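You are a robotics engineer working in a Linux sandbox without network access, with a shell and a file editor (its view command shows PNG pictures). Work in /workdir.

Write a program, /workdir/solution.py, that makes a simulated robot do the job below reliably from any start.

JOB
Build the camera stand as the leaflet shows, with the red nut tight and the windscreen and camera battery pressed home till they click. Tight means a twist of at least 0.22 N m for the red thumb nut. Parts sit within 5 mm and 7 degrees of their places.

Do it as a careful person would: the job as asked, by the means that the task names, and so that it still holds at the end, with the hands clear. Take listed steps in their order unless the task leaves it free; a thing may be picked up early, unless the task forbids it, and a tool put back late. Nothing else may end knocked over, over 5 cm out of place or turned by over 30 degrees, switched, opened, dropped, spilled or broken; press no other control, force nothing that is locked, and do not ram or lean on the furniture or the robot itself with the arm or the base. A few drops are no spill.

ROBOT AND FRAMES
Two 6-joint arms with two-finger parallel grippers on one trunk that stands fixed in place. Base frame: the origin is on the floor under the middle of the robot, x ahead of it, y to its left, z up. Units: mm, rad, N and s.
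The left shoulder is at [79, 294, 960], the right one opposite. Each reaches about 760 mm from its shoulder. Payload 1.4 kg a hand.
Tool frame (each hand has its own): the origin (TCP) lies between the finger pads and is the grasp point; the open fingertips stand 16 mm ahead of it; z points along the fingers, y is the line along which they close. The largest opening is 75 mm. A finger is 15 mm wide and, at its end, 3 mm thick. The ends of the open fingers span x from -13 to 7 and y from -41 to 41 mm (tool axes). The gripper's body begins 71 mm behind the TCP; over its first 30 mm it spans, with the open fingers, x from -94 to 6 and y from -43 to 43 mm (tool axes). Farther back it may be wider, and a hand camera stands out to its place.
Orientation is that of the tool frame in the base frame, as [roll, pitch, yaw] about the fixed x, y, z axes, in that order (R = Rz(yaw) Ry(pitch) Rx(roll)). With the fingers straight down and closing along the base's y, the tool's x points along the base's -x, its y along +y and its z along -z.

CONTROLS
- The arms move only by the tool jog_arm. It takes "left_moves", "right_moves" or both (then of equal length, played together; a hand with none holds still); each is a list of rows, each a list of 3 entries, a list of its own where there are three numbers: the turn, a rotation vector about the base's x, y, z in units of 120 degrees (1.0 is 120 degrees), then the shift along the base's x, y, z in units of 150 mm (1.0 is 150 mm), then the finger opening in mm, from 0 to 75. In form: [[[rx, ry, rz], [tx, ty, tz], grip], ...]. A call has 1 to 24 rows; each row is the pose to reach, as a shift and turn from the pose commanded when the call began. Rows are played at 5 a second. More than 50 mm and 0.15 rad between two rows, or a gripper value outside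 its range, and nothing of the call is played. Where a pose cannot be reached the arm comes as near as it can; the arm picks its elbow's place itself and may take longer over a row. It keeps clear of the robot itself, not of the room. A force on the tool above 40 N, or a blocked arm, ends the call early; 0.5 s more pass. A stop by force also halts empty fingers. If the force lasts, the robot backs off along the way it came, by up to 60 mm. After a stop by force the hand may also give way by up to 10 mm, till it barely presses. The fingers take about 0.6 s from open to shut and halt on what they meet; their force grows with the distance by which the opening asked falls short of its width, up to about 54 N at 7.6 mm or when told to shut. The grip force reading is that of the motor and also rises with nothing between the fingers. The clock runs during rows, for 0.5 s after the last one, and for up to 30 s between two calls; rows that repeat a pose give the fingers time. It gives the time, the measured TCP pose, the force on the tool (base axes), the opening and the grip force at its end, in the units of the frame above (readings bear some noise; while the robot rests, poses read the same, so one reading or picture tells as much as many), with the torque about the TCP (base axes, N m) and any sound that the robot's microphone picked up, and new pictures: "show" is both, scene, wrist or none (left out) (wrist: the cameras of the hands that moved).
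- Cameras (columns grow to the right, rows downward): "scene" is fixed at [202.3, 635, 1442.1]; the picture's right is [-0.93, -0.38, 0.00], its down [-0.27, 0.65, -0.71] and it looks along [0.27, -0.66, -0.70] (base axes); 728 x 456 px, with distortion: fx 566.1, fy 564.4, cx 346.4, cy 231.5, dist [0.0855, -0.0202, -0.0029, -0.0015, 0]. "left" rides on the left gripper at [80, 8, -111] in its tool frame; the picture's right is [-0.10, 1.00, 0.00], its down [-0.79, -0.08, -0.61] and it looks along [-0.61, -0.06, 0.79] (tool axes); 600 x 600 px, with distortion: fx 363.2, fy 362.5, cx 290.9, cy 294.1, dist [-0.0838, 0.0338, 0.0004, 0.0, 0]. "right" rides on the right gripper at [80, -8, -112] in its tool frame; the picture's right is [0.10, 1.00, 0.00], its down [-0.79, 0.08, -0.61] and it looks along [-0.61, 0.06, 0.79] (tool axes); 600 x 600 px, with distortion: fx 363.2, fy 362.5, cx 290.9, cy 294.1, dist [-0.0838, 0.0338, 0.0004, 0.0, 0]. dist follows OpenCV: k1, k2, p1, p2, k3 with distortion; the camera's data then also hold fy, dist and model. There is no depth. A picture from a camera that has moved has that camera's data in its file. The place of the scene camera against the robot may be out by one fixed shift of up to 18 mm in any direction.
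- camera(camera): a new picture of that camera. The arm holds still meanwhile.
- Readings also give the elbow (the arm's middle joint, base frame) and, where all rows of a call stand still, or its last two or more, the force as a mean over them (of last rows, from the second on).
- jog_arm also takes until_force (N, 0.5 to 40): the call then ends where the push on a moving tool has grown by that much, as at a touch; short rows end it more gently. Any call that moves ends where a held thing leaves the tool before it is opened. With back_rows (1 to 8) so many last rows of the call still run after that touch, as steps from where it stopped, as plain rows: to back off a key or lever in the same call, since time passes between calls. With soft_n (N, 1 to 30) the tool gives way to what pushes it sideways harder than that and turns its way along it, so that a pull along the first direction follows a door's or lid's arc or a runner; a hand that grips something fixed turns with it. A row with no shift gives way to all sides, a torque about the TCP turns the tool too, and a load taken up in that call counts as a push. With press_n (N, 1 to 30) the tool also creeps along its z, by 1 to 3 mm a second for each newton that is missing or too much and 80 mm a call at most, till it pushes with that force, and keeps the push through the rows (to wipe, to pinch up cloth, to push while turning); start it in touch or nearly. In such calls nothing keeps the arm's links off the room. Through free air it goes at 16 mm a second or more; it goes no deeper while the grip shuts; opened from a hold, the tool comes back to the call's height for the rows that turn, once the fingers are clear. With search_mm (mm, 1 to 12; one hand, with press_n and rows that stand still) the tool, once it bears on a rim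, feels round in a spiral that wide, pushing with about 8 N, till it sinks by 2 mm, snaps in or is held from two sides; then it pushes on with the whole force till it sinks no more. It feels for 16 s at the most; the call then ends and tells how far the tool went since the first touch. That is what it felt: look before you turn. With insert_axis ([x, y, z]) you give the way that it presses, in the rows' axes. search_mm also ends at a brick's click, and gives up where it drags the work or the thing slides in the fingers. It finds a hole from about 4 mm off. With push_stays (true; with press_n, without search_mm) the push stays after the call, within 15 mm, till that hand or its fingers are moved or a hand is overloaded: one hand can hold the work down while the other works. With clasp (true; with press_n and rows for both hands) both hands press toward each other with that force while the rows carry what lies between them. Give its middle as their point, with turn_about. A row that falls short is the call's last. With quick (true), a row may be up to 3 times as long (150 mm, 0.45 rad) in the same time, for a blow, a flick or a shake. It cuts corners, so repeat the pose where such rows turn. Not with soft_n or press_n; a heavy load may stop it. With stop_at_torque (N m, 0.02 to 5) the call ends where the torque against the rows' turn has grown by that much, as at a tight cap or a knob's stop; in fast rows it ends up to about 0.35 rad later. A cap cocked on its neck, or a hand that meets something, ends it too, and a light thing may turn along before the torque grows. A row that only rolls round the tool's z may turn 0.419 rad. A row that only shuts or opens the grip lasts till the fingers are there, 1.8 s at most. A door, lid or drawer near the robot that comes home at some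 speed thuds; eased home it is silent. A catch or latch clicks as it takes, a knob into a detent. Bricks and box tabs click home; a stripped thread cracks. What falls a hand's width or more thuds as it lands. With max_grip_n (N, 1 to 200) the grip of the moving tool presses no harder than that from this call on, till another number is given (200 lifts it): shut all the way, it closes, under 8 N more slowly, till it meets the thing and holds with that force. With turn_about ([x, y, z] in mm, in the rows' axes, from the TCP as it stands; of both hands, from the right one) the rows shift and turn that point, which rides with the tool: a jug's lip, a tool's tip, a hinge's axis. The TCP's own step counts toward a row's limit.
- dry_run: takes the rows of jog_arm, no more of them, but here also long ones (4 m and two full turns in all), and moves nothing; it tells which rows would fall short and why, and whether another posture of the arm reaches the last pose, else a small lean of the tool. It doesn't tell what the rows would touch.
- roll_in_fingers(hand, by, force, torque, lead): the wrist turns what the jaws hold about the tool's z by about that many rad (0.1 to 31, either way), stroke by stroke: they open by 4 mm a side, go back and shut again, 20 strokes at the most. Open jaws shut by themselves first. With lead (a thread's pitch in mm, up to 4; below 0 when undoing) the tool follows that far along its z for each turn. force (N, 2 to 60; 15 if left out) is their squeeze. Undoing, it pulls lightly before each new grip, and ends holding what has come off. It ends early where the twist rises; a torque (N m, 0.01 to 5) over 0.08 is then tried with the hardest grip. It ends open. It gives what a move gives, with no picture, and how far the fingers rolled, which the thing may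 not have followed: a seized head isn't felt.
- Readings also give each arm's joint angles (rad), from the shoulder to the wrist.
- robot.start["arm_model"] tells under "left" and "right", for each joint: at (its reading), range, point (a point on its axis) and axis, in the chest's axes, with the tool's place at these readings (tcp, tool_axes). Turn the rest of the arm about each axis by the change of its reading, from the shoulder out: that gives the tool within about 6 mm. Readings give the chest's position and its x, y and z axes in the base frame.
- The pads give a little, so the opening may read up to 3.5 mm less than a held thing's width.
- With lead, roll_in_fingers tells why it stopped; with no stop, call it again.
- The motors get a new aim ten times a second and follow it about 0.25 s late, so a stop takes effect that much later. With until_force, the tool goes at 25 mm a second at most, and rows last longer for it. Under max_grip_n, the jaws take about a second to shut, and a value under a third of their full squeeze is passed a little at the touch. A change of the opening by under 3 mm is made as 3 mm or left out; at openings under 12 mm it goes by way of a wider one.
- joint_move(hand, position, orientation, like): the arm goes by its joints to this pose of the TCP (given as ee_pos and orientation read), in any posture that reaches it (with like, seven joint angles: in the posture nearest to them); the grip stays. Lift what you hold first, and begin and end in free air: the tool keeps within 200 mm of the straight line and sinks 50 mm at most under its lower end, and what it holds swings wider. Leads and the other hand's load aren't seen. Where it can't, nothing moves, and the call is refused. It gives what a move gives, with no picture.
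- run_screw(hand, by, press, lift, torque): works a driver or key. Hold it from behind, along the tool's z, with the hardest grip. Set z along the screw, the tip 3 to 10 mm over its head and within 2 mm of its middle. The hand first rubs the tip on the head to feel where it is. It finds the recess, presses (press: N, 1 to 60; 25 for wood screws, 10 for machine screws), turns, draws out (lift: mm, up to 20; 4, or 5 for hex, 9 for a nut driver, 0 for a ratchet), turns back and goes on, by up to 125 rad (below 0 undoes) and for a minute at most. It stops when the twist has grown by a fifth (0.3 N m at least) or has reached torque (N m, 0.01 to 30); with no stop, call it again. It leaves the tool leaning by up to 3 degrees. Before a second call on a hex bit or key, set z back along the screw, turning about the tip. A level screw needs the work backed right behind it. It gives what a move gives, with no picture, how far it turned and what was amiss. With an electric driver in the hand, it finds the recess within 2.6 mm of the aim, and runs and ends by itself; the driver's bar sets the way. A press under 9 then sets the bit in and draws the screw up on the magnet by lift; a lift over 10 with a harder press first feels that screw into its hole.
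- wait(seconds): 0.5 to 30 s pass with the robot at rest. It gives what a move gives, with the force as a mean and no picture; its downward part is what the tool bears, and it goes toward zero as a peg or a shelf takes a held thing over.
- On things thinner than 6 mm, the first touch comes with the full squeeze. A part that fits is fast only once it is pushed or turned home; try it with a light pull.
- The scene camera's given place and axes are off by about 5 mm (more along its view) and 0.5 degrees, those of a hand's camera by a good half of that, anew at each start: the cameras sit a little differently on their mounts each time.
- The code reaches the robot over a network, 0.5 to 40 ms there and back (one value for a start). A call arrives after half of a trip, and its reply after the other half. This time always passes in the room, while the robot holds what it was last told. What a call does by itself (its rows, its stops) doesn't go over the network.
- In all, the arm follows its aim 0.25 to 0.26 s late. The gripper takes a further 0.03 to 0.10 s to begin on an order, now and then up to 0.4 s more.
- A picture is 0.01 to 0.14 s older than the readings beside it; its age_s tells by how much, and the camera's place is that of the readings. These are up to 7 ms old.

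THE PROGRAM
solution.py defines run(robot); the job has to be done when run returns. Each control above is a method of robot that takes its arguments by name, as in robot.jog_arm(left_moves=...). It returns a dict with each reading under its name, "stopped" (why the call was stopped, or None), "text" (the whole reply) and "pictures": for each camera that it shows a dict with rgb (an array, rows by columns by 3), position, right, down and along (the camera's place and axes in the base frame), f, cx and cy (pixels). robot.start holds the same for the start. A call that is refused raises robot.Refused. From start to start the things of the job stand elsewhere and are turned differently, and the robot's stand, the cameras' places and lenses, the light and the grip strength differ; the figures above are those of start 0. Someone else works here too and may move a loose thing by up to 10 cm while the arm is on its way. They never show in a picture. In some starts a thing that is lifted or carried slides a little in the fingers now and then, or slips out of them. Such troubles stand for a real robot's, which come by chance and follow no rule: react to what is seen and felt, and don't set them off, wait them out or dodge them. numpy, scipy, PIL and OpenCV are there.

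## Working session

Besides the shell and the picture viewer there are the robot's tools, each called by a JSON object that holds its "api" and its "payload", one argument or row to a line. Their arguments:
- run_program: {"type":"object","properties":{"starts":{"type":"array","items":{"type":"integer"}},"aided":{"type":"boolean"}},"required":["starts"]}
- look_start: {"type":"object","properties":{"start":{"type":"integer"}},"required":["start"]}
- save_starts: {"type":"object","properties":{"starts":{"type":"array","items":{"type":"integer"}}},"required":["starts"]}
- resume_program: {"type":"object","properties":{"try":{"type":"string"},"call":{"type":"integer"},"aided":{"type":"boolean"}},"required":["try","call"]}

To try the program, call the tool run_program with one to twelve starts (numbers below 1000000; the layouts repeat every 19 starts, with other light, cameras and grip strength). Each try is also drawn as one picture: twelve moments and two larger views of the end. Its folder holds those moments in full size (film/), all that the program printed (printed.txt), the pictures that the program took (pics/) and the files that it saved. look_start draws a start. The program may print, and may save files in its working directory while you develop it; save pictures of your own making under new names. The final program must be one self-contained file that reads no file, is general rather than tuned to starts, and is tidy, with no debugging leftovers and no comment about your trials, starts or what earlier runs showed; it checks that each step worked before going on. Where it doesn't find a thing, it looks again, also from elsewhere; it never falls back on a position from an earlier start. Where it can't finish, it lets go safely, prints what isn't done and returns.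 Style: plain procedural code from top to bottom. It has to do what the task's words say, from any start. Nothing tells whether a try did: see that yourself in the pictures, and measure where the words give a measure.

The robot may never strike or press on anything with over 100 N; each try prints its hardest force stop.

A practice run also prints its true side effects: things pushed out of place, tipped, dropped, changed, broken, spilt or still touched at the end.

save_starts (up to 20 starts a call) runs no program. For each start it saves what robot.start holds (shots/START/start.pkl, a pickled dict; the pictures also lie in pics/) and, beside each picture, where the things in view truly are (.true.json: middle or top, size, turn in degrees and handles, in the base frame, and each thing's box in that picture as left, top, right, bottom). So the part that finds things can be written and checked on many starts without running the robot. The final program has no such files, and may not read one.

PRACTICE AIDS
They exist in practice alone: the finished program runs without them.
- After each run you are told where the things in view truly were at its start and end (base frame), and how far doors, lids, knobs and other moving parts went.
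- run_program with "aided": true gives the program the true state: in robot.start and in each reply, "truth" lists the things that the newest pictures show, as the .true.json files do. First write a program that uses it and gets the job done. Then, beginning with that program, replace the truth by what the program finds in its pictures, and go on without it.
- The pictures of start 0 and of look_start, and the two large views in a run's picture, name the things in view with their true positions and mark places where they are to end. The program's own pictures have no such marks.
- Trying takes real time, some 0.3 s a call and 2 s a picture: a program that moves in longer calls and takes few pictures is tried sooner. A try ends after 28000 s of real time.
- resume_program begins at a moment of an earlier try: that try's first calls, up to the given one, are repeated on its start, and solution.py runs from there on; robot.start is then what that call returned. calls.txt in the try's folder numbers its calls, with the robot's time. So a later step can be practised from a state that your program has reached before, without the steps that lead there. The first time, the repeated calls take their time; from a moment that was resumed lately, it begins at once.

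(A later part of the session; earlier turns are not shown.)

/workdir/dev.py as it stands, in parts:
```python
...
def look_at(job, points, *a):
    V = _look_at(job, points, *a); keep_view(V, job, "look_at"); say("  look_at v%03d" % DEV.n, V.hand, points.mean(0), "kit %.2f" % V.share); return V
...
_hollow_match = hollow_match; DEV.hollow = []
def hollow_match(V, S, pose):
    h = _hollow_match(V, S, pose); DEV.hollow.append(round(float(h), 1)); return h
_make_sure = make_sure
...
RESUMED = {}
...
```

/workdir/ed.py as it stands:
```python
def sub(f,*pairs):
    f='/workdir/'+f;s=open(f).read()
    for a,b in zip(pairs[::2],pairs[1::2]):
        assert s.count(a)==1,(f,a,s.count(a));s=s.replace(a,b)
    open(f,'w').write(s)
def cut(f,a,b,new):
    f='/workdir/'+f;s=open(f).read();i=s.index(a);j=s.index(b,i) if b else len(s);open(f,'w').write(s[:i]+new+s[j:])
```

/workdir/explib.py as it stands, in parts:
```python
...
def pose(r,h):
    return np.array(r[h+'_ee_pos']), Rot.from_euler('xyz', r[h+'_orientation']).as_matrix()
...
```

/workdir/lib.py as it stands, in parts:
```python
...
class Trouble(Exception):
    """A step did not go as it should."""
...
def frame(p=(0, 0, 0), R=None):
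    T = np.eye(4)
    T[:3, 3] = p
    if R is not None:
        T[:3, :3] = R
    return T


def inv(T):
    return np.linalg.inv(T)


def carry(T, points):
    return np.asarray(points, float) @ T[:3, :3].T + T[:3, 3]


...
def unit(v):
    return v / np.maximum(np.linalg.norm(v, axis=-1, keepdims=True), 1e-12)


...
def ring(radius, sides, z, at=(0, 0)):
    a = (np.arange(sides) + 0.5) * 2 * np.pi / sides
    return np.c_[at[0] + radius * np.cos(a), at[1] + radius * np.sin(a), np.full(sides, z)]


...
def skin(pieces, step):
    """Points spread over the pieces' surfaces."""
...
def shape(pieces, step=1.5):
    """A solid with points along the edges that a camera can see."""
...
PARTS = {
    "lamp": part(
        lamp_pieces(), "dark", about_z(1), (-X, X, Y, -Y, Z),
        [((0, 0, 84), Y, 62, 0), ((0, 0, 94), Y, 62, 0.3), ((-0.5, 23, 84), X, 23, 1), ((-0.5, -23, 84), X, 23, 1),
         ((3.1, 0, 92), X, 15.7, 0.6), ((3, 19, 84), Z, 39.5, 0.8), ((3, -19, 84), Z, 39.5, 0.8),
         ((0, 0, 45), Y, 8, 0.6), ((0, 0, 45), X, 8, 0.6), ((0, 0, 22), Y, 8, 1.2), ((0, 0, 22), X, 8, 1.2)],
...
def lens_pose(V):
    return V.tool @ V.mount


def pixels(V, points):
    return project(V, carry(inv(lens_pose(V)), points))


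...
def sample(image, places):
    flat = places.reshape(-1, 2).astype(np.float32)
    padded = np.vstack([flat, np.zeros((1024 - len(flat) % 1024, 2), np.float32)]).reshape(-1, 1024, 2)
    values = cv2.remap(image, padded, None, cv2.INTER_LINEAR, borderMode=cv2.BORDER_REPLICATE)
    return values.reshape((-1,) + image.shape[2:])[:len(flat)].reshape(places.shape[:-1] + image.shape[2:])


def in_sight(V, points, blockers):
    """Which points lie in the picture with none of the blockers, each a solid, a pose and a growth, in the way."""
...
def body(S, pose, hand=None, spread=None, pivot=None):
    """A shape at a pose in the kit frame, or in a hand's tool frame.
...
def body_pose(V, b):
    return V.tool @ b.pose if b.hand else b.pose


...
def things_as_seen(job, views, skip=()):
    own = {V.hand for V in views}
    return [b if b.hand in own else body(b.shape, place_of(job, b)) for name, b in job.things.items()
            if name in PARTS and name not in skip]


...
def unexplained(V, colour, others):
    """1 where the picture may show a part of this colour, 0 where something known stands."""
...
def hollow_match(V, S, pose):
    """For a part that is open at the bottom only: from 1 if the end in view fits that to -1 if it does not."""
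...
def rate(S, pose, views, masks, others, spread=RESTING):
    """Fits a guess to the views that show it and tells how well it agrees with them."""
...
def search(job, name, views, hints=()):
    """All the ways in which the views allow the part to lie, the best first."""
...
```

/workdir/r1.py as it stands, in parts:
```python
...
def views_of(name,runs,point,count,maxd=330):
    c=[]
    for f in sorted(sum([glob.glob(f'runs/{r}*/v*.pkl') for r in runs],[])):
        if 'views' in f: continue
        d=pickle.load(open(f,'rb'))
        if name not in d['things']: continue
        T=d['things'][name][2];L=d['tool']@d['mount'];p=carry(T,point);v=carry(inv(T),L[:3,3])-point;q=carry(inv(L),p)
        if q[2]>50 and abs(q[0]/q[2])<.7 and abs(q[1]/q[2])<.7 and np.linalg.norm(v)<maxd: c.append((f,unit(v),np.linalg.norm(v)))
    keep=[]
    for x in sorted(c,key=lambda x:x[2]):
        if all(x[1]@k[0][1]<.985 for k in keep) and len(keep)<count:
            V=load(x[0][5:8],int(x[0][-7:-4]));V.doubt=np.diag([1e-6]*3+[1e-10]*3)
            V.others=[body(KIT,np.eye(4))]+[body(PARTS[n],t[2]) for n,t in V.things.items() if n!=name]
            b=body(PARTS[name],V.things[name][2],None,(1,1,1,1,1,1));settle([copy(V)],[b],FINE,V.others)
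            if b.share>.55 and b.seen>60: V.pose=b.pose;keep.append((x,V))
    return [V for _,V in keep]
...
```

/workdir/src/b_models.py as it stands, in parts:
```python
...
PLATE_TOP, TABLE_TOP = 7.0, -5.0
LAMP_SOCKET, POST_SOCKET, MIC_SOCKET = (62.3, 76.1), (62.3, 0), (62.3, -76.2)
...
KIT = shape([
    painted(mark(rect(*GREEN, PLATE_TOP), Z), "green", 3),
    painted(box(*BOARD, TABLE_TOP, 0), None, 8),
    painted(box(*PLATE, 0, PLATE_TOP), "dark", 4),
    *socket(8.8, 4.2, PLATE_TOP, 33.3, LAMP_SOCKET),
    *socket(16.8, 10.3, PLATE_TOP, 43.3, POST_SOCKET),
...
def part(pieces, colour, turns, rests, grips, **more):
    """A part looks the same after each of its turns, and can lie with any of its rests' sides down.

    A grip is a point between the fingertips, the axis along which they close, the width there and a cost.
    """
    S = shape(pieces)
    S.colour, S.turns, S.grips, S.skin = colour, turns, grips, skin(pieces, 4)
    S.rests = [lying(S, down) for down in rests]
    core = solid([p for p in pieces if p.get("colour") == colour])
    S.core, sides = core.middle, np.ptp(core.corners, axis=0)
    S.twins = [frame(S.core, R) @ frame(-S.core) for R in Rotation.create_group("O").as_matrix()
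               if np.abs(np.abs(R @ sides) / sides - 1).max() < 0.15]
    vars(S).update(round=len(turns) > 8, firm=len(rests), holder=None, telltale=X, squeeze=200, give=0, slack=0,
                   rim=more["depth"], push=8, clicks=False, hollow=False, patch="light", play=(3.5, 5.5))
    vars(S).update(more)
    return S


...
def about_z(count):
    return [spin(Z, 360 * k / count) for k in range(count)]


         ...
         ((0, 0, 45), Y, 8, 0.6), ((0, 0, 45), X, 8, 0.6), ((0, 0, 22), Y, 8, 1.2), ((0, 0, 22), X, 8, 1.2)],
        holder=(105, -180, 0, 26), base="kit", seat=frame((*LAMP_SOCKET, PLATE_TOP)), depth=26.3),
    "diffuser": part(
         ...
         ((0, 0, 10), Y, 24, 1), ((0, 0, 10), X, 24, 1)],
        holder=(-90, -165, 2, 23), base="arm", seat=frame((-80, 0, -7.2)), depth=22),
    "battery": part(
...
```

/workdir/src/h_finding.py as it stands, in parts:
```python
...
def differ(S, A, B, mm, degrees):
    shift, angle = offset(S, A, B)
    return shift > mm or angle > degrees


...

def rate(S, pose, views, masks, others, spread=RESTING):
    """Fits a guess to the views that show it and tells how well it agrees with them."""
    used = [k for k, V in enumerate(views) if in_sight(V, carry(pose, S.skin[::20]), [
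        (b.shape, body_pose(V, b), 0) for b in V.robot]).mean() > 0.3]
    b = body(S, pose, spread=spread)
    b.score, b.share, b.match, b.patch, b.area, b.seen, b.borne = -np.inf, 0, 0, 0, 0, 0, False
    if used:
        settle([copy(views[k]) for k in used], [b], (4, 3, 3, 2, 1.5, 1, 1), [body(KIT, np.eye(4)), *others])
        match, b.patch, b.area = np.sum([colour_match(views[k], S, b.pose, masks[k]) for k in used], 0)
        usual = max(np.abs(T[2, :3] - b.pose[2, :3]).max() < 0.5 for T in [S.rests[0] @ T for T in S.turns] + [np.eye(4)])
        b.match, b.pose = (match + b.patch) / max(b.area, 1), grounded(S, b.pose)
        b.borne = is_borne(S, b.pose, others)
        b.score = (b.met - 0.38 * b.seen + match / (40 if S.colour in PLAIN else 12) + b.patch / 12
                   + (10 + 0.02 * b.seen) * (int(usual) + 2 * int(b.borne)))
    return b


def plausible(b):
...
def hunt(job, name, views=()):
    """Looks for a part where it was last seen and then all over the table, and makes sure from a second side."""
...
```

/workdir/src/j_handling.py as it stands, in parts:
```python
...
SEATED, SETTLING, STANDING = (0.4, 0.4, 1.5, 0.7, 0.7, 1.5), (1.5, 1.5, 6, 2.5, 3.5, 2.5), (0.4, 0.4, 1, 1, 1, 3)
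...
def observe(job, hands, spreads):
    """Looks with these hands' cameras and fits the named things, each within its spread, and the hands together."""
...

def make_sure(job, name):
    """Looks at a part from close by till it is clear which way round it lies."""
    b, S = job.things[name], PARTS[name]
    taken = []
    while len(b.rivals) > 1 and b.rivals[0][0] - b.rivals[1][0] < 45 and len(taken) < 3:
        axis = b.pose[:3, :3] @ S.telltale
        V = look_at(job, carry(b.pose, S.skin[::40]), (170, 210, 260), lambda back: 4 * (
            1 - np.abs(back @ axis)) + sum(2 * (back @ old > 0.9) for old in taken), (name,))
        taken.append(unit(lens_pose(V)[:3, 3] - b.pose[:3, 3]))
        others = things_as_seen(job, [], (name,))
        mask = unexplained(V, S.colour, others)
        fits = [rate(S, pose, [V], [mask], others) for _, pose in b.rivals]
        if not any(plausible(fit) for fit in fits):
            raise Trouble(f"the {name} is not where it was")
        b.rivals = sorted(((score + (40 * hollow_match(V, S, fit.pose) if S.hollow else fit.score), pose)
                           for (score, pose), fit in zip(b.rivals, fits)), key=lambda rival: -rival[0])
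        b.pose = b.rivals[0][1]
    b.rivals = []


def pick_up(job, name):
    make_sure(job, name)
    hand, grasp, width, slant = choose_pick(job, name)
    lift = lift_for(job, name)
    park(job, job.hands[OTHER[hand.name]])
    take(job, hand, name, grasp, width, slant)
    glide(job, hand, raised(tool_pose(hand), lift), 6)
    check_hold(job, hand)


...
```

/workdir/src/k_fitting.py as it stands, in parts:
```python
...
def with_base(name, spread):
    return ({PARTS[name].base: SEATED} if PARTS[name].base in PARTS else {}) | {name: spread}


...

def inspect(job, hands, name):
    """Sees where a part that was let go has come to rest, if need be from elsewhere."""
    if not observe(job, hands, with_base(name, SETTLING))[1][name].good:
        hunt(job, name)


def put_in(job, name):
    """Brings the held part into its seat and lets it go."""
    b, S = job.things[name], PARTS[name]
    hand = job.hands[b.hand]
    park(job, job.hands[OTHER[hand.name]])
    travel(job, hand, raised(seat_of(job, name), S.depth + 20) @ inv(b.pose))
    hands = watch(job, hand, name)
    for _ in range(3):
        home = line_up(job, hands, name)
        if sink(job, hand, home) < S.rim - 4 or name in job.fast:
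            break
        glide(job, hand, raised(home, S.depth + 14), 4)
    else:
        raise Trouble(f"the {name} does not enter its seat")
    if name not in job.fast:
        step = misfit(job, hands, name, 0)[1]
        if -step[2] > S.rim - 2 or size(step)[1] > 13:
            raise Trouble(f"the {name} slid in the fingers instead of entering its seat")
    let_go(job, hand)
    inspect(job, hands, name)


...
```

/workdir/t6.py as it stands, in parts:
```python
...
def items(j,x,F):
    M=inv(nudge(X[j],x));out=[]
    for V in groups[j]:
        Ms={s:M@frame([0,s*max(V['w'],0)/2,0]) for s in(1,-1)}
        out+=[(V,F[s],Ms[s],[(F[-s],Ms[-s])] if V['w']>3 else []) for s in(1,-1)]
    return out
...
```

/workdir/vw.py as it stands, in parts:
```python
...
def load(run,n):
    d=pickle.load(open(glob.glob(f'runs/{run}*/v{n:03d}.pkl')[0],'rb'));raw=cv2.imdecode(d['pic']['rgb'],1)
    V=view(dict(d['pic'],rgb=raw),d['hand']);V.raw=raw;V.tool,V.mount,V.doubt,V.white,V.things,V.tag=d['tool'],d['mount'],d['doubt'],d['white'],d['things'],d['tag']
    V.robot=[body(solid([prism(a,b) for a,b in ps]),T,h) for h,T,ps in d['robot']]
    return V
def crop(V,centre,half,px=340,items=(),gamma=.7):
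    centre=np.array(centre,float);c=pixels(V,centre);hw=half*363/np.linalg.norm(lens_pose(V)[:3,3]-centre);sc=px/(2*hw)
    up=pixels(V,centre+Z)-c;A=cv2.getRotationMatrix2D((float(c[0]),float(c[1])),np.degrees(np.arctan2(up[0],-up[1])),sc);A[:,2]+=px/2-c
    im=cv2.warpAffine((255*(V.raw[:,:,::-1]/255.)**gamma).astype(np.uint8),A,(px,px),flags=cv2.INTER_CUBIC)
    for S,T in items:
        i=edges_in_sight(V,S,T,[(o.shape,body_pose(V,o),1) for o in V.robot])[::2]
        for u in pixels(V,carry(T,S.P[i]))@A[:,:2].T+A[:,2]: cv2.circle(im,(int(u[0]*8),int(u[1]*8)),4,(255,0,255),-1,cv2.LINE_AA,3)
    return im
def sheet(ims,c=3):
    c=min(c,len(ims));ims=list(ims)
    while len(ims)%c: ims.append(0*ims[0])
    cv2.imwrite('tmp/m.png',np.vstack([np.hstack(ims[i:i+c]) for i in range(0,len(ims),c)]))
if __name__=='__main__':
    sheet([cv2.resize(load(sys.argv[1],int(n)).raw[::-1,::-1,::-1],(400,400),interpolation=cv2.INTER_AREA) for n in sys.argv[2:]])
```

```bash
cd /workdir; sed -n '/STATE camera /,/DONE camera/p' runs/035_start57/log.txt | grep -v lean | cut -c1-210; grep -E "windscreen|TROUBLE" runs/035_start51/log.txt | grep -vE "^\S+ \S+ +o[0-9]" | cut -c1-170
```

```text
[347 942s] STATE camera 347
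[349 946s]   look_at v101 left [-141.7   55.4   33.7] kit 0.81
[349 946s] make_sure camera [1290, 1261, 918, 706] [-1.0, 1.0] calls 2 changed True
[349 946s] take camera left w40.0 slant[0. 0. 0.]0 p[-142.2   53.8   42.8] tilt16 az4 grasp [ 0.7  0.  42.6] [-0.3  0.  -1. ]
[351 953s] o102 l kit0.80 (1.0 -1.0 0.2|-0.2 -0.0 -0.2) camera 0.98/274 (0.2 -0.0 -0.2|-0.0 -0.0 -0.0)
[357 961s] o103 l kit0.80 (0.6 0.6 -0.6|0.1 0.1 0.0) camera 0.88/262 (0.0 -0.0 -0.0|-0.0 -0.0 -0.0)
[357 961s] set_down [-110.  160.    0.]
[360 970s] o104 l kit0.86 (-0.1 -0.7 0.3|-0.2 0.0 -0.1) camera 0.88/265 (-0.0 -0.0 0.0|0.1 -0.0 0.1)
[362 973s] let_go F [-0.3 -0.1  1.1] slack (0.0 -0.3 -1.3|-0.2 -0.0 0.2)
[364 976s] make_sure camera [] [-1.0, 1.0] calls 0 changed False
[365 982s] take camera right w40.0 slant[0. 0. 0.]0 p[-113.3  154.2   43.8] tilt60 az60 grasp [-6.7  0.  43.8] [ 0.9  0.  -0.5]
[367 990s] o105 r kit0.70 (1.5 -1.5 -0.0|0.1 -0.1 0.0) camera 0.43/290 (-1.0 -2.2 0.5|0.2 -0.0 -0.7)
[367 990s] TROUBLE mount:2388 mount:2238 bring_home:2136 pick_up:1825 take:1759 Trouble('the camera is not where it was')
[367 990s] STATE camera1 367
[371 996s] hunt camera
[375 1006s]   look_at v106 left [-110.  160.   29.] kit 0.91
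[375 1006s]   adopt camera [-12.9 149.5  20.7] up [ 0. -1.  0.] 0.77 0.93 352 [351, 332, 332]
[377 1012s]   look_at v107 left [ -8.3 149.7  19.4] kit 0.81
[377 1012s]   adopt camera [-13.1 149.2  20.2] up [1. 0. 0.] 0.89 0.91 533 [685, 685, 575]
[379 1018s]   look_at v108 left [ -8.5 147.7  20.2] kit 0.89
[381 1021s]   look_at v109 left [ -8.5 147.7  20.2] kit 0.88
[383 1025s]   look_at v110 left [ -8.5 147.7  20.2] kit 0.85
[383 1025s] make_sure camera [685, 685, 575] [-1.0, 1.0] calls 6 changed False
[383 1025s] take camera left w24.0 slant[0. 0. 0.]0 p[-41.2 148.5  28.8] tilt46 az1 grasp [9. 0. 1.] [-0.7  0.   0.7]
[385 1032s] o111 l kit0.85 (-1.0 1.0 -0.8|0.1 0.2 -0.0) camera 0.85/268 (0.5 -0.0 -0.1|-0.0 -0.1 -0.1)
[390 1038s] o112 l kit0.87 (-1.0 -0.7 -0.5|0.0 0.1 -0.2) camera 0.80/181 (0.1 -0.1 0.2|-0.1 -0.3 0.4)
[390 1038s] hand_over p[-143.6 -195.7  182.4] tilt54 az-86
[393 1050s] o113 l kit0.69 (2.5 2.7 1.6|-0.1 0.0 -0.2) camera 0.80/181 (0.0 -0.0 0.1|-0.0 -0.0 -0.0)
[393 1050s] take camera right w40.0 slant[0. 0. 0.]0 p[-160.  -228.9  166. ] tilt59 az82 grasp [ 0.  -6.7 43.9] [ 0.   0.9 -0.5]
[396 1057s] o114 r kit0.88 (0.4 0.6 -0.5|-0.1 -0.2 0.2) camera 0.96/185 (0.0 0.1 -0.2|-0.3 -0.1 0.1)
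[404 1072s] o115 r kit0.89 (0.5 -0.6 -0.3|-0.1 -0.0 -0.1) camera 0.88/144 (0.0 0.1 0.1|-0.0 0.2 -0.2)
[404 1072s] put_in camera p[-19.6  -4.1 205.4] tilt60 az88
[409 1086s] o117 r kit0.83 (-0.2 -0.7 0.4|-0.0 0.2 -0.1) l kit0.89 (1.0 1.2 -1.9|0.2 0.1 0.6) arm 0.84/1068 (0.3 0.0 0.0|0.0 -0.0 -0.0) camera 0.71/429 (0.1 -0.1 -0.3|0.1 -0.1 0.3)
[409 1086s] misfit 27 (2.2 4.9 -14.5|0.9 -1.3 1.2) F [-0.8 -0.4  0.1]
[410 1090s] home_in 1 (-0.1 0.6 -1.0|0.4 -0.2 0.3)
[412 1090s] o119 r kit0.60 (0.8 -1.3 -0.1|-0.0 0.0 -0.2) l kit0.90 (0.2 -0.0 -0.0|-0.0 -0.1 0.1) arm 0.84/978 (0.1 -0.1 -0.0|-0.0 -0.0 -0.0) camera 0.63/441 (0.0 -0.1 0.4|-0.3 1.3 -0.1)
[412 1090s] misfit 27 (-0.2 1.4 -0.5|1.6 -0.1 -0.2) F [-6.4 -2.6 -2.9]
[415 1099s] home_in 3 (0.3 0.3 -0.1|0.0 -0.1 0.1)
[417 1099s] o121 r kit0.61 (-0.7 0.8 -0.1|0.0 0.1 0.2) l kit0.88 (-0.2 -0.3 -0.1|-0.0 -0.0 0.0) arm 0.84/995 (0.1 -0.1 -0.0|-0.0 -0.0 -0.1) camera 0.66/444 (0.2 -0.1 -0.6|-0.1 -0.8 0.1)
[417 1099s] misfit 27 (0.7 -0.1 -0.2|-0.3 -0.1 -0.2) F [1.6 0.2 0.7]
[420 1107s] sink 3 reached -0.3 (-1.0 0.7 -0.4|0.4 -0.1 0.3) F [-0.3 -0.6  3. ]
[422 1107s] o123 r kit0.54 (0.3 0.1 0.1|0.0 -0.1 -0.0) l kit0.89 (-0.2 -0.6 -0.1|-0.0 -0.0 -0.0) arm 0.89/560 (-0.2 0.1 0.2|0.0 -0.1 0.1) camera 0.59/281 (-0.5 -0.2 0.6|0.2 1.3 -0.4)
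[422 1107s] misfit 0 (-0.7 -2.3 0.0|1.6 0.1 1.8) F [-0.3 -0.6  3. ]
[422 1107s] let_go F [-0.3 -0.6  3. ] slack (0.3 0.5 -0.5|0.4 -0.2 0.2)
[426 1112s] o125 r kit0.46 (-0.4 0.1 -1.0|-0.1 0.1 0.0) l kit0.89 (-0.2 -0.5 -0.0|-0.0 0.0 -0.0) arm 0.84/684 (-0.4 -0.0 -0.2|-0.0 0.1 -0.0) camera 0.58/441 (0.4 0.3 -0.2|0.3 -1.0 0.3)
[426 1112s] DONE camera offset 1.0 mm 0.3 deg
[17 56s]   adopt windscreen [ -29.8 -141.    15. ] up [-1.  0. -0.] 0.96 0.80 610 [1051, 1050]
[132 285s] STATE windscreen 132
[137 296s] make_sure windscreen [0, 0] [0.4, -0.4, -1.0, 1.0] calls 5 changed True
[137 296s] take windscreen right w30.0 slant[0. 0. 0.]0 p[ -31.6 -134.2   26.8] tilt21 az-58 grasp [12.3  0.  25.3] [-1.   0.  -0.3]
[145 318s] put_in windscreen p[ 56.9 -85.2  96.5] tilt75 az60
[194 409s] TROUBLE mount:2388 mount:2238 bring_home:2140 put_in:2020 Trouble('the windscreen does not enter its seat')
[194 409s] STATE windscreen1 194
[198 412s] put_in windscreen p[ 51.8 -76.5  96. ] tilt76 az0
[257 521s] TROUBLE mount:2388 mount:2238 bring_home:2140 put_in:2020 Trouble('the windscreen does not enter its seat')
[257 521s] STATE windscreen2 257
[261 524s] put_aside windscreen
[267 542s] hunt windscreen
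[269 545s]   adopt windscreen [-50.4  18.3  22.3] up [-1.  -0.3  0. ] 0.97 0.83 150 [231]
[271 548s]   adopt windscreen [-50.4  18.3  22.7] up [-1.  -0.3  0. ] 0.93 0.83 296 [421]
[273 552s] make_sure windscreen [0, 0] [0.4, -0.4, -1.0, 1.0, -1.0, 1.0] calls 2 changed True
[273 552s] take windscreen right w30.0 slant[0. 0. 0.]0 p[-50.7  11.2  29. ] tilt32 az88 grasp [-6.7  0.  25.8] [ 0.9  0.  -0.5]
[281 582s] put_in windscreen p[ 62.  -82.5  96.9] tilt60 az90
[304 618s] press_home windscreen
[320 655s] DONE windscreen offset 1.4 mm 0.8 deg
```

```bash
cd /workdir; cat > tmp/q.py <<'E'
import sys;sys.path.insert(0,'.')
from vw import *
S=PARTS['camera'];ims=[]
for n in (106,107,108,109,110,111,119,125):
    V=load('035_start57',n);T=V.things['camera'][2] if n>107 else load('035_start57',108).things['camera'][2]
    ims.append(crop(V,carry(T,S.middle),50,250,[(S,T)] if n>110 else [],gamma=.5))
sheet(ims,4)
E
python tmp/q.py; sed -n '/STATE windscreen /,/STATE windscreen1/p' runs/035_start51/log.txt | cut -c1-200 | head -40
```

```text
[132 285s] STATE windscreen 132
[135 293s]   look_at v047 right [ -33.4 -151.1   14.9] kit 0.87
[137 296s]   look_at v048 right [ -33.4 -151.1   14.9] kit 0.79
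[137 296s] make_sure windscreen [0, 0] [0.4, -0.4, -1.0, 1.0] calls 5 changed True
[137 296s] take windscreen right w30.0 slant[0. 0. 0.]0 p[ -31.6 -134.2   26.8] tilt21 az-58 grasp [12.3  0.  25.3] [-1.   0.  -0.3]
[139 310s] o049 r kit0.87 (0.1 0.1 -0.3|-0.0 0.1 0.2) windscreen 0.91/144 (0.1 0.1 -0.3|-0.0 0.1 -0.1)
[145 318s] o050 r kit0.88 (-0.6 0.5 -0.7|0.0 0.1 0.0) windscreen 0.97/123 (0.1 -0.0 -0.1|-0.2 -0.0 -0.1)
[145 318s] put_in windscreen p[ 56.9 -85.2  96.5] tilt75 az60
[150 329s] o052 r kit0.84 (-0.1 1.2 1.0|-0.0 -0.1 0.2) l kit0.87 (-0.2 -0.3 0.0|0.1 -0.2 -0.1) microphone 0.88/317 (-0.1 -0.1 -0.0|-0.1 0.1 0.2) windscreen 0.87/226 (0.1 -0.0 -0.2|-0.3 -0.0 -0.1)
[150 329s] misfit 28 (-0.7 -1.2 -16.1|0.8 0.1 0.0) F [-0.6  0.1  1.8]
[152 334s] home_in 2 (0.3 0.2 -1.3|0.1 -0.1 0.0)
[154 334s] o054 r kit0.83 (0.0 0.0 0.5|0.0 0.0 0.0) l kit0.87 (-0.5 -0.4 -0.2|0.0 -0.0 -0.1) microphone 0.94/307 (-0.1 -0.1 -0.0|-0.0 0.1 0.2) windscreen 0.85/222 (0.0 -0.1 -0.0|-0.3 -0.0 -0.2)
[154 334s] misfit 28 (-0.1 0.4 -1.7|-0.1 0.5 0.0) F [-1.2 -0.5  2.7]
[156 338s]   lean 2 tip [ 64.9 -75.6  94.8] F [-0.9 -0.7  5. ]
[157 339s] shake 2 slack (-3.7 -1.6 -10.0|-0.4 2.6 -0.8) F [2.8 0.6 1.9]
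[158 345s]   lean 2 tip [ 63.5 -75.   94.5] F [-0.4 -0.1  2.4]
[159 346s] shake 3.5 slack (-3.7 -1.5 -9.8|-0.5 3.0 -1.0) F [-0.3 -0.1  2.7]
[160 351s]   lean 2 tip [ 64.  -75.2  94.5] F [ 3.3 -0.1  2. ]
[162 353s] sink 8 reached 24.8 (2.4 -0.5 25.5|1.0 -2.1 0.8) F [-0.2  0.4  3.1]
[165 355s] o056 r kit0.86 (0.3 -1.5 -0.9|-0.0 0.1 -0.2) l kit0.86 (-0.7 -0.7 -0.2|-0.0 0.0 -0.1) microphone 0.93/327 (0.0 -0.1 -0.0|-0.1 -0.0 0.1) windscreen 0.88/222 (0.0 -0.0 -0.1|-0.1 -0.0 -0.1)
[165 355s] misfit 28 (2.0 -0.1 -6.0|0.4 -0.9 0.0) F [ 1.7 -0.7 -3. ]
[168 362s] home_in 3 (0.2 0.5 0.3|0.2 0.1 0.1)
[170 362s] o058 r kit0.84 (0.0 0.2 0.6|-0.0 -0.0 0.0) l kit0.86 (-0.6 -0.6 -0.2|-0.0 0.0 -0.1) microphone 0.94/292 (-0.0 -0.1 0.0|-0.0 0.0 0.2) windscreen 0.84/213 (0.0 -0.0 -0.0|-0.3 -0.0 -0.1)
[170 362s] misfit 28 (-0.0 0.1 -0.5|0.1 0.5 0.0) F [0.1 0.5 3.3]
[172 366s]   lean 2 tip [ 64.9 -73.7  94.6] F [-1.  -0.6  5.5]
[173 367s] shake 2 slack (-3.0 -2.4 -9.0|-0.7 2.6 -0.8) F [2.2 0.3 0.4]
[174 373s]   lean 2 tip [ 64.4 -74.9  94.3] F [-3.7 -0.6  4.5]
[175 374s] shake 3.5 slack (-4.6 -1.4 -8.5|-0.6 2.3 -0.9) F [-3.4 -0.5  4.1]
[176 379s]   lean 2 tip [ 64.2 -74.8  94.7] F [ 3.3 -1.   0.9]
[178 381s] sink 8 reached 25.1 (1.8 1.4 25.8|0.4 -1.4 0.6) F [-4.8 -0.5  0.7]
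[181 383s] o060 r kit0.86 (-0.4 0.7 -0.5|-0.0 0.1 0.1) l kit0.86 (-0.7 -0.8 -0.1|-0.0 0.0 -0.1) microphone 0.93/329 (-0.0 -0.0 -0.0|-0.0 -0.0 0.1) windscreen 0.90/227 (0.0 0.0 -0.1|-0.1 0.0 -0.0)
[181 383s] misfit 28 (1.7 0.8 -6.8|0.3 -0.6 0.0) F [ 4.   0.4 -3. ]
[183 388s] home_in 2 (0.1 -0.7 0.9|0.1 -0.3 -0.0)
[185 388s] o062 r kit0.85 (0.3 -0.4 0.6|0.0 -0.1 -0.1) l kit0.86 (-0.7 -0.8 -0.1|-0.0 0.0 -0.1) microphone 0.93/289 (-0.1 0.0 0.0|0.1 0.1 0.1) windscreen 0.83/207 (0.0 -0.1 -0.1|-0.2 0.0 -0.1)
[185 388s] misfit 28 (-0.3 -0.6 0.1|-0.0 0.0 -0.0) F [-4.  -1.2  2.9]
[187 392s]   lean 2 tip [ 65.1 -73.7  94.7] F [-2.1 -0.8  5.2]
[188 393s] shake 2 slack (-3.5 -1.3 -8.2|-0.7 2.8 -0.8) F [ 1.2 -0.1  3.4]
[189 399s]   lean 2 tip [ 64.1 -74.2  94.1] F [ 2.3 -0.7  5. ]
[190 400s] shake 3.5 slack (-3.8 -2.3 -8.0|-0.5 2.3 -0.9) F [ 0.9 -0.3  4.1]
[191 405s]   lean 2 tip [ 64.3 -74.1  94.5] F [ 4.7 -0.1  1. ]
```

View /workdir/tmp/m.png

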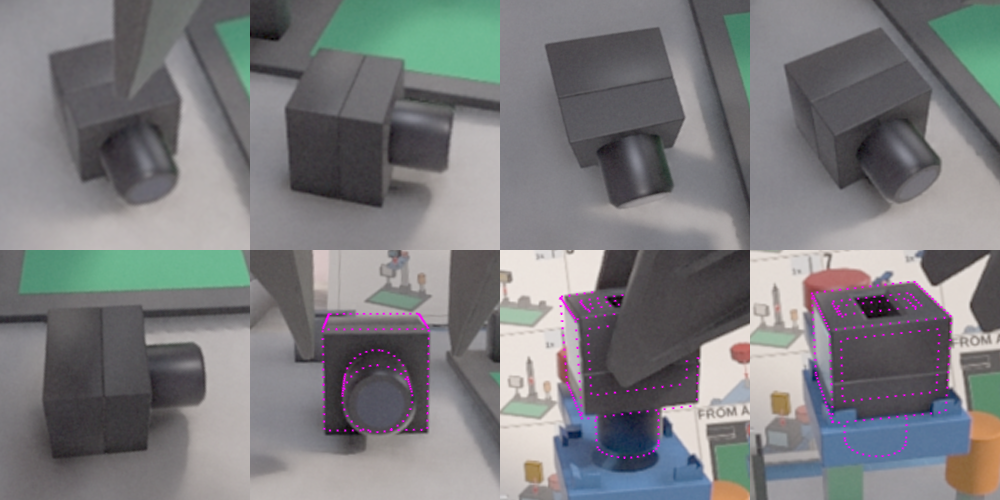

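```bash
cd /workdir; cat > hw.py <<'E'
"""hollow test on all saved windscreen looks"""
from vw import *
import re
S=PARTS['windscreen'];R=[]
for d in sorted(sum((glob.glob(f'runs/{r}*') for r in ('028','029','030','032','033','035','036','037','038','039')),[])):
    L=open(d+'/log.txt').read().split('\n')
    for i,l in enumerate(L):
        if 'make_sure windscreen [0' in l:
            k=i-1
            calls=int(re.search(r'calls (\d+)',l).group(1));c=int(l[1:].split()[0])
            while 'look_at' in L[k] and int(L[k][1:].split()[0])>c-calls:
                R.append((d[5:],int(re.search(r'v(\d+)',L[k]).group(1))));k-=1
def fit(run,n):
    V=load(run,n);T=V.things['windscreen'][2];others=[body(PARTS[k],t[2]) for k,t in V.things.items() if k!='windscreen']
    b=rate(S,T,[V],[unexplained(V,'orange',others)],others);return V,b.pose
if __name__=='__main__':
    ims=[]
    for run,n in R:
        V,T=fit(run,n);facing=unit(carry(inv(T),lens_pose(V)[:3,3])-S.middle)[2];h=-np.sign(facing)*hollow_match(V,S,T)
        im=crop(V,carry(T,S.middle),26,104,gamma=1);cv2.putText(im,f'{run[1:3]}.{run[9:]} {h:+.1f}',(0,10),0,0.38,(255,255,255),1);cv2.putText(im,f'{abs(facing):.2f}',(0,100),0,0.38,(255,255,255),1);ims.append(im)
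    print(len(ims));sheet(ims,10)
E
python hw.py
```

```text
65
```

View /workdir/tmp/m.png

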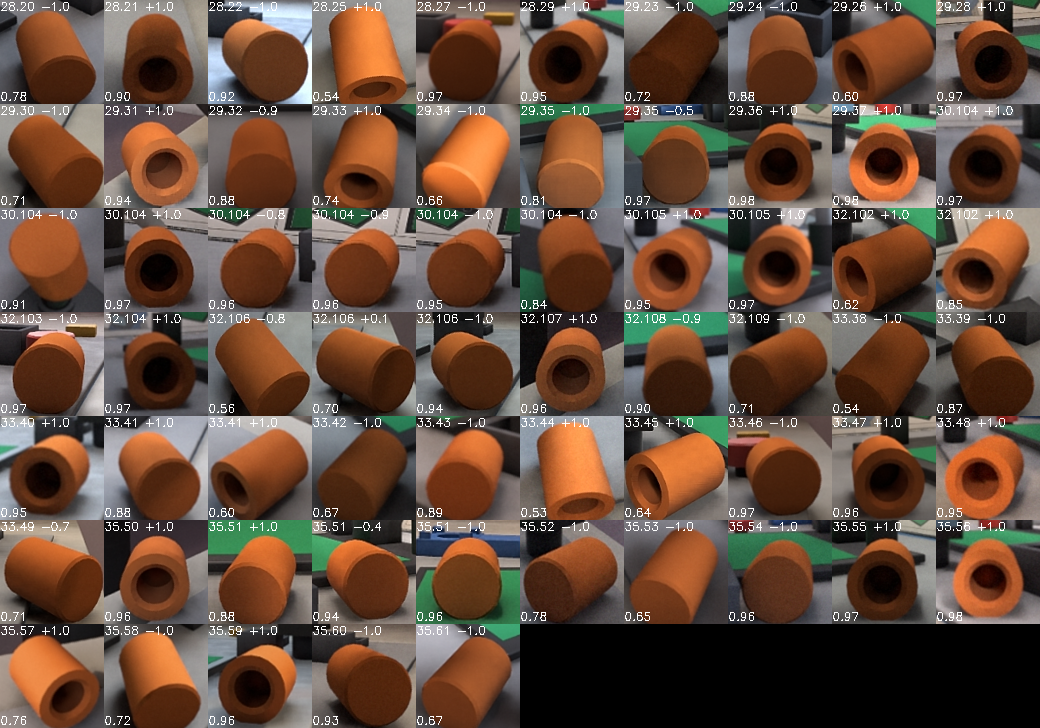

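```bash
cd /workdir; cat > tmp/q.py <<'E'
import sys;sys.path.insert(0,'.')
from hw import *
out=[]
for run,n in R:
    V,T=fit(run,n);facing=unit(carry(inv(T),lens_pose(V)[:3,3])-S.middle)[2];h=-np.sign(facing)*hollow_match(V,S,T)
    f=[]
    for rmax in (9,10,11):
        P=np.vstack([ring(r,24,38*(facing>0)) for r in np.arange(1,rmax+.1)])
        v=np.log(sample(V.rgb,pixels(V,carry(T,P)))[:,0]+4);x,y=P[:,0],P[:,1];A=np.c_[x*0+1,x,y]
        f.append(np.std(v-A@np.linalg.lstsq(A,v,rcond=None)[0]))
    out.append((f[1],f[0],f[2],h,run))
for o in sorted(out): print('%.3f %.3f %.3f %+.1f %s'%(o[1],o[0],o[2],o[3],o[4][1:3]+'.'+o[4][9:]),end=' | ')
E
python tmp/q.py
```

```text
0.006 0.007 0.012 -1.0 33.43 | 0.007 0.007 0.010 -1.0 29.24 | 0.007 0.008 0.012 -1.0 33.46 | 0.008 0.008 0.009 -1.0 30.104 | 0.008 0.009 0.016 -1.0 35.61 | 0.009 0.010 0.014 -1.0 33.42 | 0.010 0.010 0.011 -1.0 28.27 | 0.010 0.011 0.012 -1.0 32.106 | 0.011 0.011 0.013 -1.0 28.22 | 0.011 0.011 0.012 -1.0 35.53 | 0.011 0.012 0.013 -1.0 35.60 | 0.011 0.013 0.014 -0.9 30.104 | 0.012 0.013 0.014 -1.0 30.104 | 0.012 0.013 0.015 -0.9 29.32 | 0.013 0.013 0.015 -1.0 32.103 | 0.013 0.014 0.015 -0.4 35.51 | 0.012 0.014 0.016 -0.8 30.104 | 0.009 0.014 0.032 -1.0 35.58 | 0.015 0.015 0.020 -0.9 32.108 | 0.014 0.016 0.017 -1.0 30.104 | 0.014 0.016 0.018 +1.0 35.51 | 0.014 0.016 0.018 -1.0 35.51 | 0.009 0.016 0.037 -1.0 28.20 | 0.010 0.017 0.035 -1.0 29.30 | 0.017 0.017 0.020 -1.0 33.39 | 0.016 0.019 0.025 -1.0 29.23 | 0.016 0.019 0.029 -1.0 29.35 | 0.017 0.019 0.041 -1.0 32.109 | 0.012 0.021 0.031 -0.8 32.106 | 0.020 0.022 0.040 -1.0 35.52 | 0.020 0.023 0.034 -1.0 33.38 | 0.021 0.025 0.029 -0.5 29.35 | 0.023 0.025 0.030 -1.0 35.54 | 0.025 0.028 0.035 +0.1 32.106 | 0.028 0.030 0.051 -0.7 33.49 | 0.033 0.041 0.067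 +1.0 33.41 | 0.049 0.060 0.069 -1.0 29.34 | 0.167 0.191 0.211 +1.0 33.44 | 0.183 0.209 0.231 +1.0 28.25 | 0.298 0.332 0.354 +1.0 33.45 | 0.274 0.344 0.386 +1.0 29.31 | 0.264 0.345 0.408 +1.0 32.107 | 0.258 0.354 0.416 +1.0 35.57 | 0.314 0.399 0.455 +1.0 35.50 | 0.349 0.400 0.434 +1.0 29.26 | 0.353 0.409 0.445 +1.0 32.102 | 0.374 0.431 0.466 +1.0 33.41 | 0.430 0.491 0.522 +1.0 29.33 | 0.367 0.501 0.590 +1.0 32.102 | 0.452 0.519 0.559 +1.0 33.48 | 0.473 0.549 0.598 +1.0 35.56 | 0.491 0.561 0.604 +1.0 28.21 | 0.515 0.615 0.678 +1.0 35.59 | 0.551 0.635 0.687 +1.0 30.105 | 0.547 0.652 0.715 +1.0 33.40 | 0.612 0.704 0.762 +1.0 35.55 | 0.630 0.727 0.790 +1.0 29.36 | 0.673 0.746 0.795 +1.0 29.37 | 0.670 0.777 0.842 +1.0 28.29 | 0.679 0.780 0.849 +1.0 30.105 | 0.740 0.825 0.877 +1.0 30.104 | 0.751 0.825 0.870 +1.0 33.47 | 0.738 0.840 0.900 +1.0 32.104 | 0.763 0.873 0.942 +1.0 30.104 | 0.840 0.953 1.018 +1.0 29.28 | 
```

```bash
cd /workdir; cat > tmp/e.py <<'E'
import sys;sys.path.insert(0,'.')
from ed import *
cut('src/h_finding.py','def hollow_match(','def rate(','''def hollow_match(V, S, pose, others):
    """For a part that is open at the bottom only: from 1 if the end in view fits that to -1 if it does not."""
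    facing = unit(carry(inv(pose), lens_pose(V)[:3, 3]) - S.middle)[2]
    end = np.vstack([ring(radius, 24, 2 * S.middle[2] * (facing > 0)) for radius in range(1, 11)])
    blockers = [(b.shape, body_pose(V, b), 1) for b in [*V.robot, *others, body(KIT, np.eye(4))]]
    clear = in_sight(V, carry(pose, end), blockers)
    if abs(facing) < 0.45 or clear.mean() < 0.7:
        return 0
    light = np.log(sample(V.rgb, pixels(V, carry(pose, end[clear])))[:, 0] + 4)
    slope = np.c_[end[clear, :2], np.ones(len(light))]
    uneven = np.std(light - slope @ np.linalg.lstsq(slope, light, rcond=None)[0])
    return -np.sign(facing) * np.clip(2 * np.log(uneven / 0.105 + 1e-3), -1, 1)


''')
cut('src/j_handling.py','def make_sure(','def pick_up(','''def weigh_rivals(job, name, views):
    """Lets these views speak for or against each of the ways in which a part might lie."""
    b, S, others = job.things[name], PARTS[name], things_as_seen(job, [], (name,))
    masks = [unexplained(V, S.colour, others) for V in views]
    fits = [rate(S, pose, views, masks, others) for _, pose in b.rivals]
    gains = [40 * hollow_match(views[0], S, fit.pose, others) if S.hollow else fit.score for fit in fits]
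    b.rivals = sorted(((score + gain, pose) for (score, pose), gain in zip(b.rivals, gains)), key=lambda rival: -rival[0])
    b.pose = b.rivals[0][1]
    return any(plausible(fit) for fit in fits)


def make_sure(job, name):
    """Looks at a part from close by till it is clear which way round it lies."""
    b, S, taken = job.things[name], PARTS[name], []
    while len(b.rivals) > 1 and b.rivals[0][0] - b.rivals[1][0] < 45 and len(taken) < 4:
        faces = np.array([pose[:3, :3] @ S.telltale for _, pose in b.rivals[:2]]).T
        V = look_at(job, carry(b.pose, S.skin[::40]), (170, 210, 260), lambda back: 4 * (
            1 - (back @ faces).max(1)) + sum(2 * (back @ old > 0.9) for old in taken), (name,))
        taken.append(unit(lens_pose(V)[:3, 3] - carry(b.pose, S.middle)))
        if not weigh_rivals(job, name, [V]):
            raise Trouble(f"the {name} is not where it was")
    b.rivals = []


''')
sub('src/b_models.py','telltale=X, squeeze','telltale=-X, squeeze','hollow=False, patch','hollow=False, facings=1, patch',
'seat=frame((*LAMP_SOCKET, PLATE_TOP)), depth=26.3)','seat=frame((*LAMP_SOCKET, PLATE_TOP)), depth=26.3, facings=2)',
'seat=frame((-80, 0, -7.2)), depth=22)','seat=frame((-80, 0, -7.2)), depth=22, facings=4)')
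cut('src/k_fitting.py','def inspect(','def put_in(','''def inspect(job, hands, name):
    """Sees where a part that was let go has come to rest and which way it faces, if need be from elsewhere."""
    b, S = job.things[name], PARTS[name]
    views, bodies = observe(job, hands, with_base(name, SETTLING))
    if not bodies[name].good:
        hunt(job, name)
    elif S.facings > 1:
        b.rivals = [(0, b.pose @ T) for T in about_z(S.facings)]
        weigh_rivals(job, name, views)
    if S.facings > 1:
        make_sure(job, name)


''')
sub('dev.py','''def hollow_match(V, S, pose):
    h = _hollow_match(V, S, pose)''','''def hollow_match(V, S, pose, others):
    h = _hollow_match(V, S, pose, others)''')
E
python tmp/e.py; python mk.py; cat > tmp/q.py <<'E'
import sys;sys.path.insert(0,'.')
from vw import *
import re
for name in ('lamp','camera'):
  print(name)
  for d in sorted(glob.glob('runs/033*')+glob.glob('runs/035*')):
    L=open(d+'/log.txt').read().split('\n');i=next(i for i,l in enumerate(L) if 'DONE '+name in l);m=re.search(r'\] o(\d+)',L[i-1])
    if not m: continue
    n=int(m.group(1));views=[load(d[5:],k) for k in range(n-L[i-1].count('kit')+1,n+1)]
    job=SimpleNamespace(hands={},things={k:body(PARTS[k],t[2]) for k,t in views[0].things.items()});b=job.things[name];T=b.pose
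    b.rivals=[(0,T@R) for R in about_z(b.shape.facings)];ok=weigh_rivals(job,name,views)
    print(d[14:],ok*1,'%d'%(b.rivals[0][0]-b.rivals[1][0]),'CHANGED' if differ(b.shape,T,b.pose,5,20) else '',end='| ')
from hw import *
print();print(np.round([-np.sign(unit(carry(inv(T),lens_pose(V)[:3,3])-S.middle)[2])*hollow_match(V,S,T,[body(PARTS[k],t[2]) for k,t in V.things.items() if k!='windscreen']) for V,T in (fit(*r) for r in R)],1))
E
python tmp/q.py
```

```text
lamp
38 1 185 | 39 1 191 | 40 1 208 | 41 1 279 | 42 1 230 | 43 1 193 | 44 1 385 | 45 1 118 | 46 1 327 | 47 1 367 | 48 1 161 | 49 1 194 | 50 1 247 | 51 1 254 | 52 1 247 | 53 1 219 | 54 1 414 | 55 1 191 | 56 1 270 | 57 1 240 | 58 1 128 | 59 1 266 | 60 1 306 | 61 1 279 | camera
38 1 57 | 39 1 51 | 40 1 48 | 41 1 0 CHANGED| 42 1 51 | 43 1 53 | 44 1 53 | 45 1 109 | 46 1 53 | 47 1 53 | 48 1 49 | 49 1 54 | 50 1 52 | 51 1 51 | 52 1 52 | 53 1 48 | 54 1 55 | 55 1 54 | 56 1 54 | 57 1 88 CHANGED| 58 1 49 | 59 1 51 | 60 1 56 | 61 1 58 | 
[-1.  1. -1.  1. -1.  1. -1. -1.  1.  1. -1.  1. -1.  1. -1. -1. -1.  1.  1.  1. -1.  1. -1. -1. -1. -1.  1.  1.  1.  1. -1.  1. -1. -1. -1.  1. -1. -1. -1. -1.  1. -1.  1. -1. -1.  1.  1. -1.  1.
  1. -1.  1. -1. -1. -1. -1. -1. -1.  1.  1.  1. -1.  1. -1. -1.]
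```

```bash
cd /workdir; cat > tmp/e.py <<'E'
import sys;sys.path.insert(0,'.')
from ed import *
sub('src/k_fitting.py','b.rivals = [(0, b.pose @ T) for T in about_z(S.facings)]','b.rivals = [(20 * (k == 0), b.pose @ T) for k, T in enumerate(about_z(S.facings))]')
E
python tmp/e.py; cat > tmp/hook.py <<'E'

_survey2 = survey
def survey(job):
    _survey2(job); job.done.discard("camera"); inspect(job, list(job.hands.values()), "camera"); RESUMED["camera"] = 1
E
python mk.py from=035_start57:battery add=tmp/hook.py
```

```text
resume 035_start57 call 426
```

{"api": "resume_program", "payload": {
  "try": "035_start57",
  "call": 426
}}

```text
start 57: the program ran to its end; ended at 1297 s after 94 calls; force stops 0; side effects: none; picture: runs/036_start57/film.png
truly, at the start (base frame, mm): silver post middle [603.0, 175.0, 839.0], turned -90.0 degrees; blue camera arm middle [506.0, 303.0, 755.0], turned -9.0 degrees; black camera middle [357.0, 54.0, 774.0], turned 93.0 degrees; small lamp middle [638.0, -52.0, 757.0], turned 3.0 degrees; white diffuser middle [528.0, -255.0, 770.0], turned -90.0 degrees; silver microphone middle [618.0, -270.0, 789.0], turned -90.0 degrees; red thumb nut middle [419.0, 189.0, 756.0], turned -26.0 degrees; yellow camera battery middle [570.0, -352.0, 746.0], turned -163.0 degrees; orange windscreen middle [337.0, -110.0, 760.0], turned -77.0 degrees; stand plate middle [498.0, 0.0, 767.0], turned -90.0 degrees; grey kit board middle [508.0, 0.0, 755.0], turned -90.0 degrees
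truly, at the end (base frame, mm): silver post middle [559.0, 0.0, 847.0], turned -90.0 degrees; blue camera arm middle [513.0, 0.0, 923.0], turned -90.0 degrees; black camera middle [477.0, 0.0, 933.0], turned -90.0 degrees; small lamp middle [560.0, 76.0, 805.0], turned -91.0 degrees; white diffuser middle [553.0, 77.0, 845.0], turned -90.0 degrees; silver microphone middle [560.0, -76.0, 797.0], turned -47.0 degrees; red thumb nut middle [557.0, 0.0, 939.0], turned -10.0 degrees; yellow camera battery middle [477.0, 0.0, 959.0], turned -90.0 degrees; orange windscreen middle [560.0, -76.0, 836.0], turned -176.0 degrees
The camera stand is built.
```

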